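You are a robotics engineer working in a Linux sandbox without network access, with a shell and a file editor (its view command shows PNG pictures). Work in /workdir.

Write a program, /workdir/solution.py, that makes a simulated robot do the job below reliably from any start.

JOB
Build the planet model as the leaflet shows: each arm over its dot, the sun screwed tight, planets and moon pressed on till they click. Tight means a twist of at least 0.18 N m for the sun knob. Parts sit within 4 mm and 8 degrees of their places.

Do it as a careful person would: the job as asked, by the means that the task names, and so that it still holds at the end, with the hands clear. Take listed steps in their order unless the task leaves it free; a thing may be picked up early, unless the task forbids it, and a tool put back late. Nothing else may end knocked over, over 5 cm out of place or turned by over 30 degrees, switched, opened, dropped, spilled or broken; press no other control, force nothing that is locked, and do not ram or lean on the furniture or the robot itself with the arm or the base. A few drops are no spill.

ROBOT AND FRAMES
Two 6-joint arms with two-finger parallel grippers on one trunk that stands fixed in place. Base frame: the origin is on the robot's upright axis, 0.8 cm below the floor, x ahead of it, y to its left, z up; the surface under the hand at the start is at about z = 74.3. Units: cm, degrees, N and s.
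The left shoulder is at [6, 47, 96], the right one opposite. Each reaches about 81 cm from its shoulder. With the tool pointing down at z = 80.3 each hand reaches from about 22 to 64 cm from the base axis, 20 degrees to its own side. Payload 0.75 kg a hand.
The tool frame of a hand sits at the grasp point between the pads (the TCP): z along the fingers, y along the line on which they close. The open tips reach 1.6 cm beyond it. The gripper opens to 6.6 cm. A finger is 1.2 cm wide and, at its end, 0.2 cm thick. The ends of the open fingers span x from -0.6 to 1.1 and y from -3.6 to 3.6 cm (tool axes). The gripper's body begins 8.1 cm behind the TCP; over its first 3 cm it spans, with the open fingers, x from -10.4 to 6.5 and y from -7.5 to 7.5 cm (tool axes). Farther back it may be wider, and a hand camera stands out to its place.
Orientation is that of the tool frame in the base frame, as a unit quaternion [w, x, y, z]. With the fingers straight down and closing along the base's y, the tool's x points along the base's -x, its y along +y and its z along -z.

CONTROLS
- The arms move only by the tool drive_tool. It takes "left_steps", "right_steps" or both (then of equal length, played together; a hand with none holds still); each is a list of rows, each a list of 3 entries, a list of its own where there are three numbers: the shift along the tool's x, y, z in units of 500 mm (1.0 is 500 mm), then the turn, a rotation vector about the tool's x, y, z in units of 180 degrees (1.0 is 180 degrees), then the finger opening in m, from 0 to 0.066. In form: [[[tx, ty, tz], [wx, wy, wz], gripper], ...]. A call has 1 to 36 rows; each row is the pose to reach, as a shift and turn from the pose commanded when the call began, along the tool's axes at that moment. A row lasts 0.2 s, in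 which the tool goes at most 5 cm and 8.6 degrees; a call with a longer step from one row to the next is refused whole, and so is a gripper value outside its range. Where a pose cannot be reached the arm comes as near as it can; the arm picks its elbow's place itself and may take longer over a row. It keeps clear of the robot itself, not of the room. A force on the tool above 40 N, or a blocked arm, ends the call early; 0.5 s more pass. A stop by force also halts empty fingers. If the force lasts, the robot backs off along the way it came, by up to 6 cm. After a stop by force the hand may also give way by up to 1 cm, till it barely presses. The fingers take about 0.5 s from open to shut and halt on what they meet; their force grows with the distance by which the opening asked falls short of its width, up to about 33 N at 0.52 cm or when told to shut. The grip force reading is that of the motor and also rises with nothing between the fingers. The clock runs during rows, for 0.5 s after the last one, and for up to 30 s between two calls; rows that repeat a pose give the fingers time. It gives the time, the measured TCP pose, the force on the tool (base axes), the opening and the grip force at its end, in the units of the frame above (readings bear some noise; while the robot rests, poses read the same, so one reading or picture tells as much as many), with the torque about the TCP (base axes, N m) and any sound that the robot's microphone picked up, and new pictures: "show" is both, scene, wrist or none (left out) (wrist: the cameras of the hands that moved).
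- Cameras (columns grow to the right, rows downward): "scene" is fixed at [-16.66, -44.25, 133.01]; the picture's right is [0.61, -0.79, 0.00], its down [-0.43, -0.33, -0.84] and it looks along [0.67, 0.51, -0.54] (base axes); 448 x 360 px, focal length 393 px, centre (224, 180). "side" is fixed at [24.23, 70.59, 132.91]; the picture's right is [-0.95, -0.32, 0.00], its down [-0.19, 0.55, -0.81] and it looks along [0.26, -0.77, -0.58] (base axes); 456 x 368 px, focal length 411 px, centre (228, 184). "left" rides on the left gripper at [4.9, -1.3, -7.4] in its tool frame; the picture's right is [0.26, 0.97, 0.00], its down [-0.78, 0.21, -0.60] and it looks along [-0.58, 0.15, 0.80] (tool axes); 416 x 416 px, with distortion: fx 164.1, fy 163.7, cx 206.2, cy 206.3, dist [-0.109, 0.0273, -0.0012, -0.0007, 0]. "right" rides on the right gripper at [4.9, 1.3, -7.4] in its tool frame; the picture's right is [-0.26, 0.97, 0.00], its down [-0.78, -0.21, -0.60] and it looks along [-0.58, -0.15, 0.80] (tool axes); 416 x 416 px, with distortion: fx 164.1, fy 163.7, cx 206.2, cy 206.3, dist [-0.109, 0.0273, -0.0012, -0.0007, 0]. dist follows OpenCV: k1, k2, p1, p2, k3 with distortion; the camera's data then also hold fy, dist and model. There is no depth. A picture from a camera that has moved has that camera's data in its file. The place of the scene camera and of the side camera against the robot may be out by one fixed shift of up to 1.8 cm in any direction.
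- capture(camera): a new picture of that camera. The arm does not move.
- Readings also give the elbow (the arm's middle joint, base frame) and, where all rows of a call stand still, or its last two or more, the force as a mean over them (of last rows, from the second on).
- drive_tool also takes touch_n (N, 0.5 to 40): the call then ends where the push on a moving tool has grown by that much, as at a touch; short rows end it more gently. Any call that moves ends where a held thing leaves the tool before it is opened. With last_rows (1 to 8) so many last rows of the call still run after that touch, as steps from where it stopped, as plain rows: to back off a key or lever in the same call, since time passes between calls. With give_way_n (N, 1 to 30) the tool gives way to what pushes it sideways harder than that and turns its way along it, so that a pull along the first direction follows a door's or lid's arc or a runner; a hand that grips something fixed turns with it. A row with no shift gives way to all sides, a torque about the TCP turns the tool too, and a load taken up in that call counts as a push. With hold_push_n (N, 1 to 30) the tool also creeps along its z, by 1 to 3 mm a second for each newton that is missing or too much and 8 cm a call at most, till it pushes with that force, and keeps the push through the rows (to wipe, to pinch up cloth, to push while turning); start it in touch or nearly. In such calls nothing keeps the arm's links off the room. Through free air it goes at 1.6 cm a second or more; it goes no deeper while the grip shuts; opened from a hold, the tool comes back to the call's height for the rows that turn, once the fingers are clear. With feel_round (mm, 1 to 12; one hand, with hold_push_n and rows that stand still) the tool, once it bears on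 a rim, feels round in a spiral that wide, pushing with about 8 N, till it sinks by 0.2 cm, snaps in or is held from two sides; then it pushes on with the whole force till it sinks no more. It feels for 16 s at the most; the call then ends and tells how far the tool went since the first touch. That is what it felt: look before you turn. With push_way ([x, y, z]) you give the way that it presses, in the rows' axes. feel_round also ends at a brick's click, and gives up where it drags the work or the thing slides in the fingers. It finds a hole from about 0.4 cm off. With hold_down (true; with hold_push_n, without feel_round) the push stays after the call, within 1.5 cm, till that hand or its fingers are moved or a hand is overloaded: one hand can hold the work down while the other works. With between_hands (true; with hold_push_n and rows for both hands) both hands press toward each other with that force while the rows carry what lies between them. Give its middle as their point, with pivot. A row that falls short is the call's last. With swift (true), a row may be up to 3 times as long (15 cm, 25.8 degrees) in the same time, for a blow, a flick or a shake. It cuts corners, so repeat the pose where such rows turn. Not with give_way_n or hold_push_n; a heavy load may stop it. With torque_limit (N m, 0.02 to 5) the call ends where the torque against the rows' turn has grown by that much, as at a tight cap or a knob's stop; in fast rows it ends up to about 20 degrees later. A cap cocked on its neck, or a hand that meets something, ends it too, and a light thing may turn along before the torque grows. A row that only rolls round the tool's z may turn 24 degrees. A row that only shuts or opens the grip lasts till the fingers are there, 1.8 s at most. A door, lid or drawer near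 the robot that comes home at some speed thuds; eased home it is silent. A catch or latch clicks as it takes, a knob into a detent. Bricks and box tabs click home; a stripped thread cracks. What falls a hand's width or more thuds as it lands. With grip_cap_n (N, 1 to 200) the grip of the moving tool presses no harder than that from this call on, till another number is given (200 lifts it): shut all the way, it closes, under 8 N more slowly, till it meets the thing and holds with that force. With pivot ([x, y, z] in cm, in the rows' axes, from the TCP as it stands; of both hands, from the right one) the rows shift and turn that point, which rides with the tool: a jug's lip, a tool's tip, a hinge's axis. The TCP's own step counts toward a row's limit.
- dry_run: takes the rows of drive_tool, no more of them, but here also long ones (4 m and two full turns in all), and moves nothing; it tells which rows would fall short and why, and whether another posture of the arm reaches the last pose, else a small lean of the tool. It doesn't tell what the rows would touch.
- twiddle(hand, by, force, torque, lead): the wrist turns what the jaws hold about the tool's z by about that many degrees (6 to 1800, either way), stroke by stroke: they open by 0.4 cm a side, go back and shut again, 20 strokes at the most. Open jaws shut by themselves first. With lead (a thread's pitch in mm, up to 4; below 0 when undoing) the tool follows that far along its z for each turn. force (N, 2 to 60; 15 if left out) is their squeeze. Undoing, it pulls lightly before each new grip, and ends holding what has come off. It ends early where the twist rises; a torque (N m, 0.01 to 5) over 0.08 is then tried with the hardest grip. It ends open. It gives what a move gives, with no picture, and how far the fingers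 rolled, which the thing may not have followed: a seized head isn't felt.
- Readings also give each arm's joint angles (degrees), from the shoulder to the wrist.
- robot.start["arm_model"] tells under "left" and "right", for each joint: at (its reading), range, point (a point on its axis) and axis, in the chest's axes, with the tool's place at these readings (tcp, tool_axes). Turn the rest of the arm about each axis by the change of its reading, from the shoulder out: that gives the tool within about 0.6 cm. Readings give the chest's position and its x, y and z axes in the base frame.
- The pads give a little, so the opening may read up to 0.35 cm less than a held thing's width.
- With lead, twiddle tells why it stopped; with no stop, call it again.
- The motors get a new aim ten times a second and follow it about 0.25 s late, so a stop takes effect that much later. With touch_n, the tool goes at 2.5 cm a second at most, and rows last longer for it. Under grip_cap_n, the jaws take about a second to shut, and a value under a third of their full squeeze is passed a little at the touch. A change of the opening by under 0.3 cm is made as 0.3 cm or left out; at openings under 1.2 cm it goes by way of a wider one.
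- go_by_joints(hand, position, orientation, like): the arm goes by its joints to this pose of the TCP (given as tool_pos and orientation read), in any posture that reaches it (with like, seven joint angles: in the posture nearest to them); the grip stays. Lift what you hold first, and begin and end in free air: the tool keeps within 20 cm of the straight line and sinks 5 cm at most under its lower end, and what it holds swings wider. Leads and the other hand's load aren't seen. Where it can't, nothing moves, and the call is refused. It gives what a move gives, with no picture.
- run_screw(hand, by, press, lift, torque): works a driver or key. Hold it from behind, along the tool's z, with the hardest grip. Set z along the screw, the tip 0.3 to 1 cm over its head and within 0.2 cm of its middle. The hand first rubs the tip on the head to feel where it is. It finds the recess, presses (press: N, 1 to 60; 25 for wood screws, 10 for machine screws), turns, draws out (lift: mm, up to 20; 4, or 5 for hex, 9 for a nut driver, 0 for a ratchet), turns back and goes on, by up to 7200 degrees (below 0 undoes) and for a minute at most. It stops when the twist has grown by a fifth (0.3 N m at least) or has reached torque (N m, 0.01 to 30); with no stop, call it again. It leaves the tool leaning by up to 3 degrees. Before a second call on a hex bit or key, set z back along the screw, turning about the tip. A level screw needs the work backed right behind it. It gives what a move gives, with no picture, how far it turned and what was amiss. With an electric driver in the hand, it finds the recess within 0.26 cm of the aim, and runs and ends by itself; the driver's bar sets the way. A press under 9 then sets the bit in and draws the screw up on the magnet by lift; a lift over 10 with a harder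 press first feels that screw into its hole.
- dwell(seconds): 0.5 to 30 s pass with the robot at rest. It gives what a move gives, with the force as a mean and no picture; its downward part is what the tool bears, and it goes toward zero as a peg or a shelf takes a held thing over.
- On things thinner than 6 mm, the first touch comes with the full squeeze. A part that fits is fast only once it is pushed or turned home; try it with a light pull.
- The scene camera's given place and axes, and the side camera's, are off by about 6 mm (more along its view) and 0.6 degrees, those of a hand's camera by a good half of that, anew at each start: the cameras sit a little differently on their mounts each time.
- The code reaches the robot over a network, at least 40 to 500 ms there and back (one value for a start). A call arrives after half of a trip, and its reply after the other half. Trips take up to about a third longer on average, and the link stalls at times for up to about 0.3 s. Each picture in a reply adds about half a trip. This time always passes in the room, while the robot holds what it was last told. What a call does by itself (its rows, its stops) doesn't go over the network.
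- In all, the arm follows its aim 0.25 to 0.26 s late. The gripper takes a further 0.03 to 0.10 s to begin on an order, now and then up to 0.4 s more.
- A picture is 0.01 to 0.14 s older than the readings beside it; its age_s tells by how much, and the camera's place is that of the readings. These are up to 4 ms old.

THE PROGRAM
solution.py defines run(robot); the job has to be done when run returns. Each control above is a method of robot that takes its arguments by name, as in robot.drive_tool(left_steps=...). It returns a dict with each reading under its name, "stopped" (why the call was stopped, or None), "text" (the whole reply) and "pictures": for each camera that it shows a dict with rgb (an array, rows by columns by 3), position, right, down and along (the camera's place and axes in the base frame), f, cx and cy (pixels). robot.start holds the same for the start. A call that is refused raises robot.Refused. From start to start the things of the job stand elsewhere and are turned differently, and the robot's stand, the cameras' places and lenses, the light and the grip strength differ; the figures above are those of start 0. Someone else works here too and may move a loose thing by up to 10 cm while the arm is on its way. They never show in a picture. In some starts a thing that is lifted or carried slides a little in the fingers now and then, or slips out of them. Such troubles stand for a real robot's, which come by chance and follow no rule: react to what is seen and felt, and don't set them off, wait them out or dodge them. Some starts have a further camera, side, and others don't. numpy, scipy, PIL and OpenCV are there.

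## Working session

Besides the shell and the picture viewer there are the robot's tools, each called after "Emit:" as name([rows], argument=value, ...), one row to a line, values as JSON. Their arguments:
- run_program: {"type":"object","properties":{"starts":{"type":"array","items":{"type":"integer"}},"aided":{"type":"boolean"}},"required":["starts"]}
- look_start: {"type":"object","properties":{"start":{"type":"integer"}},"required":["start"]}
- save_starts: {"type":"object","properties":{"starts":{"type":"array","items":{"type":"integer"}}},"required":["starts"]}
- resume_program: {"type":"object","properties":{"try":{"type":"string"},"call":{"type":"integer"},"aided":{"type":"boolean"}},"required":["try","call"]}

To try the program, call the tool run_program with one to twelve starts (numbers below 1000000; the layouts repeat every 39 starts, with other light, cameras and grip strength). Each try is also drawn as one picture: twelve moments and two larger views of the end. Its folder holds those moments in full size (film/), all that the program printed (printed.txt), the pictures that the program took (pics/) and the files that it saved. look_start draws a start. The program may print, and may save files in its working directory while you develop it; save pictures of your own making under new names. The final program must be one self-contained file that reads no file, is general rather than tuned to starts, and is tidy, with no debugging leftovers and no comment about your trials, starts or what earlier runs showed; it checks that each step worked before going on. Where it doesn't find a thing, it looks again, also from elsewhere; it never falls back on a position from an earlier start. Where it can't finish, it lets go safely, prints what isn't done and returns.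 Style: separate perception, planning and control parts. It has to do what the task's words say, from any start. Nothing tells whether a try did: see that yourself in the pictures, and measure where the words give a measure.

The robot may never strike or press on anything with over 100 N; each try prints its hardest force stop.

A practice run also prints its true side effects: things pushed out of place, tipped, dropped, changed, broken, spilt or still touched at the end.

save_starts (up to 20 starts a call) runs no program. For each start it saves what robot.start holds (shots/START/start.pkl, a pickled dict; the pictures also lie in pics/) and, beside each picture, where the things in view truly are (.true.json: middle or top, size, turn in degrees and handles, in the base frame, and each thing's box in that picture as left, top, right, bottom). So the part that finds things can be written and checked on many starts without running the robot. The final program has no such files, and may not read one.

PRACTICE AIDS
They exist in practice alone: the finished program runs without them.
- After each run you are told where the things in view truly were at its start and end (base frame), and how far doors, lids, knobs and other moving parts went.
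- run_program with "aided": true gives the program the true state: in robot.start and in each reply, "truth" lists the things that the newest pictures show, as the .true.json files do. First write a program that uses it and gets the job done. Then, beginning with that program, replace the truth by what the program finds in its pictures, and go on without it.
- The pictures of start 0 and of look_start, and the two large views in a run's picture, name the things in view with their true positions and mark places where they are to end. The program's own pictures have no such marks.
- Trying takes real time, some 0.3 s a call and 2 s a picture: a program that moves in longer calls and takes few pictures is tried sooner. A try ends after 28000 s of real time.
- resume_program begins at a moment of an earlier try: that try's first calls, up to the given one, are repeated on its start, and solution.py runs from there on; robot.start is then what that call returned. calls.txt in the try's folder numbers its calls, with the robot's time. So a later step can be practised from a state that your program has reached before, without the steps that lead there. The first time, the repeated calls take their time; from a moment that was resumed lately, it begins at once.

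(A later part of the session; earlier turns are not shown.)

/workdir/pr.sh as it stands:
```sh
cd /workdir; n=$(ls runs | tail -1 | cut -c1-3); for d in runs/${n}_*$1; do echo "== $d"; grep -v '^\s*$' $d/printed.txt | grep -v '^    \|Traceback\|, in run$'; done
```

```bash
cd /workdir && sh pr.sh | cut -c1-180 | grep -v '^right\|^chest'; ls runs | tail -1
```

```text
== runs/020_start0
  hold 0 True [-0.02 -0.01 -0.   -0.   -0.   -0.  ] tilt 0.3 3.89 ([46.1, -2.8, 90.2], -63.0, 1, [88.0, 92.4])
  hover [ 0.03  0.01  1.38  0.04 -0.17 -0.11]
  dip [ 0.02  0.02  0.71  0.48  0.06 -0.22] [-1.7  3.   1.1]
  in [ 0.06  0.02  0.6  -0.08 -0.36 -0.05] [ 5.6 -9.7 10. ]
push [ 5.6 -9.7 10. ] [0.31, 0.12, 0.06] 3.87 {} ([46.1, -2.9, 89.4], -64.0, 0, [87.3, 91.6]) ([46.1, -2.9, 81.4], -94.0)
free [-1.6  0.4 -5. ] [-0.09, -0.14, 0.02] 5.38 {} ([46.1, -2.9, 89.4], -64.0, 0, [87.3, 91.6]) ([46.1, -2.9, 81.4], -94.0)
 grip [ 0.04  0.13  0.36  0.11 -0.38  0.24]
0 [ -9.  -16.7   0.6] [0.12, 0.02, 0.18] 3.93 {} ([46.2, -2.9, 89.4], 147.0, 0, [87.2, 91.6]) ([46.2, -2.9, 81.4], -95.0)
 grip [ 0.13 -0.01 -0.11 -0.07 -0.29 -0.13]
1 [ -5.7 -15.5   0.1] [-0.43, 0.13, 0.17] 3.85 {} ([46.2, -2.9, 89.4], 0.0, 0, [87.2, 91.5]) ([46.2, -2.9, 81.4], -95.0)
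 grip [ 0.11  0.06  0.28  0.05 -0.29  0.08]
2 [ -8.7 -17.2  -0.6] [0.07, -0.15, 0.21] 3.94 {} ([46.2, -2.9, 89.3], -147.0, 0, [87.2, 91.5]) ([46.2, -2.9, 81.4], -94.0)
 grip [ 0.01 -0.05 -0.07 -0.12 -0.18  0.26]
3 [ -7.6 -14.7   0.5] [-0.39, 0.1, 0.15] 3.86 {} ([46.2, -2.9, 89.3], 66.0, 0, [87.1, 91.4]) ([46.2, -2.9, 81.4], -94.0)
 grip [ 0.03 -0.17  0.15  0.03 -0.27 -0.2 ]
4 [-11.7 -19.    1.8] [0.18, 0.02, 0.17] 3.91 {} ([46.2, -2.9, 89.2], -82.0, 0, [87.1, 91.4]) ([46.2, -2.9, 81.4], -94.0)
 grip [ 0.01 -0.06  0.21 -0.13 -0.31  0.25]
5 [ -9.4 -17.5   1.1] [-0.16, -0.07, 0.17] 3.93 {} ([46.1, -2.9, 89.2], 131.0, 0, [87.0, 91.4]) ([46.1, -2.9, 81.4], -94.0)
 grip [ 0.09 -0.04  0.78  0.39 -0.36  0.1 ]
6 [ -6.8 -15.8  -0.4] [-0.24, -0.09, 0.18] 3.95 {} ([46.1, -2.9, 89.2], -16.0, 0, [87.0, 91.3]) ([46.1, -2.9, 81.4], -94.0)
 grip [ 0.04 -0.13  0.1  -0.29  0.    0.42]
7 [ -9.6 -17.8   1.6] [-0.05, -0.07, 0.19] 3.87 {} ([46.1, -2.9, 89.1], -163.0, 0, [87.0, 91.3]) ([46.1, -2.9, 81.4], -94.0)
 grip [ 0.03  0.04  0.11 -0.26 -0.48  0.66]
8 [ -5.9 -13.8   0.8] [-0.45, 0.21, 0.2] 3.87 {} ([46.2, -2.9, 89.1], 49.0, 0, [86.9, 91.2]) ([46.2, -2.9, 81.4], -94.0)
 grip [ 0.18  0.04  0.68  0.39 -0.62  0.12]
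9 [ -6.8 -16.8  -1.4] [-0.01, -0.21, 0.21] 3.89 {} ([46.3, -2.9, 89.0], -98.0, 0, [86.9, 91.2]) ([46.3, -2.9, 81.4], -94.0)
 grip [ 0.1  -0.05  0.47 -0.07 -0.34  0.58]
10 [ -6.5 -14.9   0.6] [0.13, -0.1, 0.23] 3.9 {} ([46.3, -2.8, 89.0], 114.0, 0, [86.8, 91.2]) ([46.3, -2.8, 81.4], -94.0)
 grip [-0.05 -0.11  0.07 -0.12 -0.23 -0.06]
11 [-12.5 -19.8   1.9] [0.45, -0.18, 0.18] 3.83 {} ([46.3, -2.9, 89.0], -34.0, 0, [86.8, 91.1]) ([46.3, -2.9, 81.4], -94.0)
 grip [ 0.13  0.03  0.57  0.01 -0.11  0.28]
12 [ -7.3 -15.3  -0.1] [-0.02, -0.2, 0.18] 3.98 {} ([46.3, -2.9, 88.9], 178.0, 0, [86.8, 91.1]) ([46.3, -2.9, 81.4], -94.0)
 grip [ 0.05 -0.08 -0.08 -0.14 -0.11  0.21]
13 [-10.3 -18.    1.5] [0.18, 0.05, 0.2] 3.85 {} ([46.3, -2.9, 88.9], 30.0, 0, [86.7, 91.0]) ([46.3, -2.9, 81.4], -94.0)
 grip [ 0.07 -0.03  0.44  0.09 -0.27  0.26]
14 [ -9.  -17.1   0.6] [-0.2, -0.01, 0.42] 4.0 {} ([46.3, -2.9, 88.8], -117.0, 0, [86.7, 91.0]) ([46.3, -2.9, 81.4], -94.0)
 grip [ 0.1  -0.01  0.46  0.06 -0.06  0.27]
stopped in row 7 (right hand): the torque grew by the amount asked; the commanded pose is now the measured one clock: 750.1
left_tool_pos: [34.27, 42.01, 106.37]
left_orientation: [-0.001, 0.938, 0.348, 0.002]
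left_wrist_force: [-0.6, -0.5, -0.9]
left_torque: [0.04, -0.06, -0.06]
left_width: 5.38
left_grasp_force: 0.1
left_joint angles: [10.1, -13.8, 0.0, 104.2, -0.2, 89.3, -129.2]
left_elbow: [4.7, 47.18, 126.62]
stopped in row 7 (right hand): the torque grew by the amount asked; the commanded pose is now the measured one
stop [-11.5  -8.8  -2.4] [-0.04, -0.61, -0.47] 4.0 {} ([46.3, -2.9, 88.8], -161.0, 0, [86.7, 91.0]) ([46.3, -2.9, 81.4], -93.0)
-96.89094180244123
checkpoint tight call 146
real 933 cpu 5 views 36
020_start0
```

```bash
cd /workdir && ls && wc -l src/* dev/* && cat mk.sh pr.sh && cat src/a_head.py src/b_geom.py src/c_kit.py
```

```text
__pycache__
dev
mk.sh
pics
pr.sh
runs
shots
solution.py
src
start0
tmp
tools.py
    26 src/a_head.py
   146 src/b_geom.py
   160 src/c_kit.py
   339 src/d_view.py
   232 src/e_find.py
   313 src/f_plan.py
   142 src/g_hand.py
    77 src/h_watch.py
   109 src/i_build.py
    13 dev/addsv.py
    29 dev/base0.py
    67 dev/base1.py
     9 dev/ed.py
    80 dev/lib.py
     2 dev/par.sh
    44 dev/rec.py
    14 dev/show.py
    13 dev/t1.py
    23 dev/t2.py
    11 dev/t3.py
    27 dev/t4.py
    36 dev/t5.py
    28 dev/t6.py
    35 dev/t7.py
    17 dev/t8.py
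    43 dev/t9.py
    14 dev/u1.py
     9 dev/u10.py
    15 dev/u11.py
    10 dev/u12.py
    27 dev/u13.py
    22 dev/u14.py
    16 dev/u2.py
    19 dev/u3.py
    15 dev/u4.py
    29 dev/u5.py
    13 dev/u6.py
    19 dev/u7.py
    10 dev/u8.py
    17 dev/u9.py
    74 dev/v0.py
    18 dev/w1.py
    10 dev/w2.py
    15 dev/w3.py
    13 dev/w4.py
     8 dev/w5.py
     6 dev/w6.py
     5 dev/w7.py
    13 dev/w8.py
    13 dev/x_a.py
    41 dev/x_arm.py
    29 dev/x_b.py
    18 dev/x_c.py
    21 dev/x_close.py
    22 dev/x_common.py
    20 dev/x_fine.py
    13 dev/x_n.py
    19 dev/x_survey.py
  2628 total
cd /workdir
if [ "$1" = final ]; then cat src/*.py | grep -v '#D$' > solution.py; else cat src/*.py dev/x_common.py $1 dev/rec.py > solution.py; fi
python3 -m py_compile solution.py
cd /workdir; n=$(ls runs | tail -1 | cut -c1-3); for d in runs/${n}_*$1; do echo "== $d"; grep -v '^\s*$' $d/printed.txt | grep -v '^    \|Traceback\|, in run$'; done
"""Build the planet model: six arms on the hexagonal post, the collar, the sun and the balls.

The joint readings are only roughly true, so every hand picture is located against the
grid of the cutting mat and the rings of the dial, and these fixes calibrate the arms as
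the work goes on. Poses are 4 x 4 matrices in the mat's frame (z = 0 on its top); units
are cm, degrees and N.

The file has five parts: the kit, geometry, perception, planning and control.
"""
from collections import namedtuple
from functools import lru_cache, partial
from itertools import product

import cv2
import numpy as np
from scipy import ndimage
from scipy.spatial.distance import cdist
from scipy.spatial.transform import Rotation


class Setback(Exception):
    """A step did not work; it may be tried again."""


class Blocked(Setback):
    """There is no plan for a part as things stand."""

# ======================================================================================
# Geometry
# ======================================================================================

X, Y, Z = np.eye(3)


def turn(vector):
    """The rotation matrix of a rotation vector in degrees."""
    return cv2.Rodrigues(np.radians(np.asarray(vector, float)))[0]


def turn_vector(matrix):
    return np.degrees(Rotation.from_matrix(matrix).as_rotvec())


def pose(position=(0, 0, 0), rotation=np.eye(3)):
    result = np.eye(4)
    result[:3, :3], result[:3, 3] = rotation, position
    return result


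def inverse(frame):
    return pose(-frame[:3, 3] @ frame[:3, :3], frame[:3, :3].T)


def apply(frame, points):
    return np.asarray(points, float) @ frame[:3, :3].T + frame[:3, 3]


def shifted(frame, shift):
    return pose(frame[:3, 3] + shift, frame[:3, :3])


def spun(frame, angle):
    """The frame turned about its own z."""
    return pose(frame[:3, 3], frame[:3, :3] @ turn(Z * angle))


def nudged(frame, step):
    """The frame after a shift and a turn about its own origin, both in the outer axes."""
    return pose(frame[:3, 3] + step[:3], turn(step[3:6]) @ frame[:3, :3])


def difference(goal, frame):
    """The step that nudges frame onto goal."""
    return np.r_[goal[:3, 3] - frame[:3, 3], turn_vector(goal[:3, :3] @ frame[:3, :3].T)]


def swing(start, end):
    """The least rotation that takes one direction to another."""
    return turn(unit(np.cross(start, end)) * np.degrees(np.arctan2(length(np.cross(start, end)), start @ end)))


def length(vectors):
    return np.linalg.norm(vectors, axis=-1)


def unit(vectors):
    return vectors / np.maximum(length(vectors), 1e-9)[..., None]


def wrap(value, period=360.0):
    return (value + period / 2) % period - period / 2


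def bearing(vector):
    return np.degrees(np.arctan2(vector[1], vector[0]))


def tilt(frame):
    return np.degrees(np.arccos(np.clip(frame[2, 2], -1, 1)))


def spoke(angles):
    """Level unit vectors at these bearings."""
    angles = np.radians(angles)
    return np.stack([np.cos(angles), np.sin(angles), np.zeros_like(angles)], -1)


def robust_weights(errors, scale):
    return 1 / (1 + (errors / scale) ** 2) ** 2


class Linkage:
    """The nominal kinematics of one arm; joints are signed like those of the right arm."""

    def __init__(self, model, chest):
        moving = [0, 1, 3, 4, 5, 6]
        points, at = np.array(model["point"]), model["at"]
        mirror = np.sign(model["axis"][0][2])
        self.signs = np.array([mirror, 1, 1, mirror, 1, mirror])
        self.limits = np.sort(np.array(model["range"])[moving] * self.signs[:, None])
        self.shoulder = points[1] + chest
        self.upper = length(points[3] - points[1])
        self.fore = length(points[5] - points[3])
        self.tool = length(model["tcp"] - points[5])
        self.crook = np.degrees(np.arccos(unit(points[3] - points[1])[2])) - at[1]

    def chain(self, joints):
        """Shoulder, elbow and wrist, the six joint axes, and the tool's pose."""
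        waist = turn(Z * joints[0])
        forearm = waist @ turn(Y * (joints[1] + joints[2]))
        elbow = self.shoulder + waist @ turn(Y * (joints[1] + self.crook))[:, 2] * self.upper
        wrist = elbow + forearm[:, 2] * self.fore
        rolled = forearm @ turn(Z * joints[3])
        tool = rolled @ turn(Y * joints[4]) @ turn(Z * joints[5])
        pivots = np.array([self.shoulder, self.shoulder, elbow, wrist, wrist, wrist])
        axes = np.array([Z, waist[:, 1], waist[:, 1], forearm[:, 2], rolled[:, 1], tool[:, 2]])
        return pivots, axes, pose(wrist + tool[:, 2] * self.tool, tool)

    def forward(self, joints):
        return self.chain(joints)[2]

    def solve(self, tool):
        """The joints with the elbow up and the wrist bent down; None if out of reach."""
        wrist = tool[:3, 3] - tool[:3, 2] * self.tool - self.shoulder
        cosine = (wrist @ wrist - self.upper ** 2 - self.fore ** 2) / (2 * self.upper * self.fore)
        if abs(cosine) > 1:
            return None
        bend = np.arccos(cosine)
        lift = (np.arctan2(length(wrist[:2]), wrist[2])
                - np.arctan2(self.fore * np.sin(bend), self.upper + self.fore * cosine))
        rest = (turn(Z * bearing(wrist)) @ turn(Y * np.degrees(lift + bend))).T @ tool[:3, :3]
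        return np.array([bearing(wrist), np.degrees(lift) - self.crook,
                         np.degrees(bend) + self.crook, bearing(rest[:, 2]),
                         np.degrees(np.arccos(np.clip(rest[2, 2], -1, 1))),
                         bearing(rest[2] * [-1, 1, 0])])

    def torques(self, joints, force):
        """The joint torques (N m) with which the tool exerts a force."""
        pivots, axes, tool = self.chain(joints)
        return (np.cross(tool[:3, 3] - pivots, force) * axes).sum(1) / 100

    def weight(self, joints):
        """Roughly the torques (N m) that the arm's own weight puts on the joints."""
        pivots, axes, tool = self.chain(joints)
        loads = ((0.3 * pivots[1] + 0.7 * pivots[2], 2), (0.4 * pivots[2] + 0.6 * pivots[3], 3),
                 (apply(tool, [-1.5, 0, -11]), 6))
        total = np.zeros(6)
        for centre, carried_by in loads:
            lever = centre - pivots
            total[:carried_by] += (lever[:, 0] * axes[:, 1] - lever[:, 1] * axes[:, 0])[:carried_by]
        return 0.077 * total



# ======================================================================================
# The kit
# ======================================================================================

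GRID_PITCH, MAT_THICKNESS, MAT_COLOUR = 2.0, 0.8, np.array([74, 128, 92])
DIAL_RADIUS, DIAL_TOP = 12.8, 1.62
RING_RADII = np.array([11.4, 9.825, 8.25, 6.675, 5.1, 3.725])
POST_FOOT, POST_SHOULDER, POST_TOP = 2.62, 10.4, 12.7
HUB_FLAT, HUB_HOLE, HUB_HEIGHT, HUB_COLOUR = 1.3, 0.52, 1.3, (140, 100, 28)
BRASS_SHADES = [(60, 42, 12), (95, 66, 18), (200, 145, 40), (250, 195, 70), (255, 230, 150), (255, 250, 225)]
ROD_RADIUS, BRANCH_DROP, CUP_RADIUS, CUP_TOP, PIN_LENGTH = 0.15, 2.2, 0.45, 11.94, 0.7
SOCKET_RADIUS, COLLAR_HEIGHT, RING_RADIUS = 0.5, 1.2, 2.2
LEAFLET_WIDTH, LEAFLET_RISE = 42.0, np.array([15.0, 0, 26.0])

# From the bottom up: the bearing of the arm's dot, and how far out its pins stand.
ARMS = {"saturn": (180, [11.6]), "jupiter": (0, [10.0]), "mars": (120, [8.4]),
        "earth": (300, [6.8, 9.8]), "venus": (60, [5.2]), "mercury": (240, [3.8])}
# In the leaflet's order: the radius, the height of the middle and the colour.
BALLS = {"sun": (2.1, 2.2, (242, 188, 40)),
         "venus": (0.95, 1.33, (240, 217, 88)), "mercury": (0.8, 1.1, (160, 154, 142)),
         "mars": (0.9, 1.22, (192, 68, 43)), "moon": (0.7, 0.93, (245, 240, 227)),
         "earth": (1.0, 1.4, (63, 125, 187)),
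         "saturn": (1.3, 1.6, (239, 226, 164)), "jupiter": (1.6, 1.9, (238, 181, 105))}


def line(start, end, radius=0.0, pitch=0.3):
    """Samples of a sharp edge, or of both flanks of a rod: point, direction, signed radius."""
    start, end = np.array(start, float), np.array(end, float)
    count = int(length(end - start) / pitch) + 1
    return [np.r_[start + (end - start) * (k + 0.5) / count, unit(end - start), flank]
            for k in range(count) for flank in {radius, -radius}]


def circle(centre, radius, count=24):
    return [np.r_[centre + radius * spoke(angle), spoke(angle + 90), 0]
            for angle in np.arange(count) * 360 / count]


def hexagon(height, flat):
    corners = Z * height + spoke(np.arange(30, 391, 60.0)) * flat / np.cos(np.pi / 6)
    return [sample for a, b in zip(corners, corners[1:]) for sample in line(a, b)]


def beads(start, end, radius):
    """Spheres (centre, radius) that fill a rod."""
    count = int(length(np.subtract(end, start)) / max(radius, 0.5)) + 2
    return [np.r_[point, radius] for point in np.linspace(start, end, count)]


def wreath(centre, radius, thickness, count=12):
    return [np.r_[centre + radius * spoke(angle), thickness] for angle in np.arange(count) * 360 / count]


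class Thing:
    """A rigid thing: its edges and the spheres that fill it, in its own frame, and its pose.

    radius is half the width at which it is gripped, and foot the height of its origin
    when it stands; a round thing is a sphere of that radius.
    """

    def __init__(self, name, kind, edges, body, radius=0.0, foot=0.0, colour=None):
        self.name, self.kind, self.radius, self.foot, self.colour = name, kind, radius, foot, colour
        self.edges, self.body = np.reshape(edges, (-1, 7)), np.array(body)
        self.round = kind in ("ball", "knob")
        self.span = 2 * (RING_RADIUS if str(self) == "saturn ball" else radius)
        self.depth = 0.9
        self.pose, self.last_place, self.fitted = None, None, False

    def __str__(self):
        return f"{self.name} {self.kind}"

    def lose(self):
        if self.pose is not None:
            self.pose, self.last_place, self.fitted = None, self.pose[:3, 3], False

    def spheres(self, frame=None):
        return np.c_[apply(self.pose if frame is None else frame, self.body[:, :3]), self.body[:, 3]]

    def rest_height(self, frame):
        """How high its origin is when it rests on level ground, turned like frame."""
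        return max(self.foot * frame[2, 2], self.radius if self.round else self.foot)

    def outline(self, eye):
        """Points and directions of the edges as they are seen from a point of its frame."""
        points, directions = self.edges[:, :3], self.edges[:, 3:6]
        points = points + self.edges[:, 6:] * unit(np.cross(directions, points - eye))
        if not self.round:
            return points, directions
        sights = unit(eye - points)
        seen = (length(np.cross(points, sights)) > self.radius) | ((points * sights).sum(1) > 0)
        sine, axis = self.radius / length(eye), unit(eye)
        side = unit(np.cross(axis, X))
        outward = spoke(np.arange(0, 360, 10.0))[:, :2] @ [side, np.cross(axis, side)]
        rim = self.radius * (axis * sine + outward * np.sqrt(max(1 - sine ** 2, 0)))
        return np.r_[rim, points[seen]], np.r_[np.cross(axis, outward), directions[seen]]


def hub_height(name):
    """The height of the middle of an arm's hub in the finished model."""
    return POST_FOOT + (list(ARMS).index(name) + 0.5) * HUB_HEIGHT


def make_hub(stub=()):
    edges = [*hexagon(HUB_HEIGHT / 2, HUB_FLAT), *hexagon(HUB_HEIGHT / 2, HUB_HOLE), *stub]
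    return Thing("bare", "hub", edges, wreath(0, 0.8, 0.65, 6), HUB_FLAT, HUB_HEIGHT / 2, HUB_COLOUR)


def make_arm(name):
    reaches, cup = ARMS[name][1], CUP_TOP - hub_height(name)
    rods = [([1.6, 0, 0], [reaches[0], 0, 0]), ([reaches[0], 0, 0], [reaches[0], 0, cup - 0.6])]
    for reach in reaches[1:]:
        rods += [([reaches[0], 0, cup - BRANCH_DROP], [reach, 0, cup - BRANCH_DROP]),
                 ([reach, 0, cup - BRANCH_DROP], [reach, 0, cup - 0.6])]
    edges, body = list(make_hub().edges), list(make_hub().body)
    for start, end in rods:
        edges += line(start, end, ROD_RADIUS)
        body += beads(start, end, 0.25)
    for reach in reaches:
        edges += circle(np.array([reach, 0, cup]), CUP_RADIUS, 12)
        body += [[reach, 0, cup, PIN_LENGTH]]
    return Thing(name, "arm", edges, body, HUB_FLAT, HUB_HEIGHT / 2, HUB_COLOUR)


def make_ball(name):
    radius, foot, colour = BALLS[name]
    edges, body = [], [[0, 0, 0, radius], [0, 0, SOCKET_RADIUS - foot, SOCKET_RADIUS]]
    if name == "saturn":
        edges, body = circle(0 * Z, RING_RADIUS, 48), body + wreath(0, 1.9, 0.3, 20)
    return Thing(name, "knob" if name == "sun" else "ball", edges, body, radius, foot, colour)


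def make_collar():
    edges = circle(0.6 * Z, 1.2) + circle(-0.6 * Z, 1.2) + circle(0.6 * Z, 0.6) + line(-0.6 * Z, 0.6 * Z, 1.2)
    return Thing("spacer", "collar", edges, wreath(0, 0.6, 0.6, 6), 1.2, 0.6, (48, 45, 42))


def make_dial():
    body = beads(POST_FOOT * Z, (POST_TOP - 0.6) * Z, 0.6) + wreath(DIAL_TOP * Z, 1.0, 1.0, 6)
    for radius in np.arange(DIAL_RADIUS - 1.3, 2, -1.8):
        body += wreath(0.3 * Z, radius, 1.6, int(3.5 * radius))
    return Thing("star", "dial", [], body)


def make_leaflet():
    left, right = Y * LEAFLET_WIDTH / 2, -Y * LEAFLET_WIDTH / 2
    edges = line(left, right, pitch=1.0)
    for corner in (left, right):
        edges += line(corner, corner + LEAFLET_RISE, pitch=1.0)
    body, behind = [], np.cross(Y, unit(LEAFLET_RISE))
    for share in np.linspace(0.04, 0.96, 13):
        row = share * LEAFLET_RISE + 1.3 * behind
        body += [np.r_[point, 1.8] for point in np.linspace(row + left - Y, row + right + Y, 18)]
    return Thing("standing", "leaflet", edges, body)


def make_parts():
    """The loose parts in the order in which the leaflet has them fitted."""
    return [make_arm(name) for name in ARMS] + [make_collar()] + [make_ball(name) for name in BALLS]
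```

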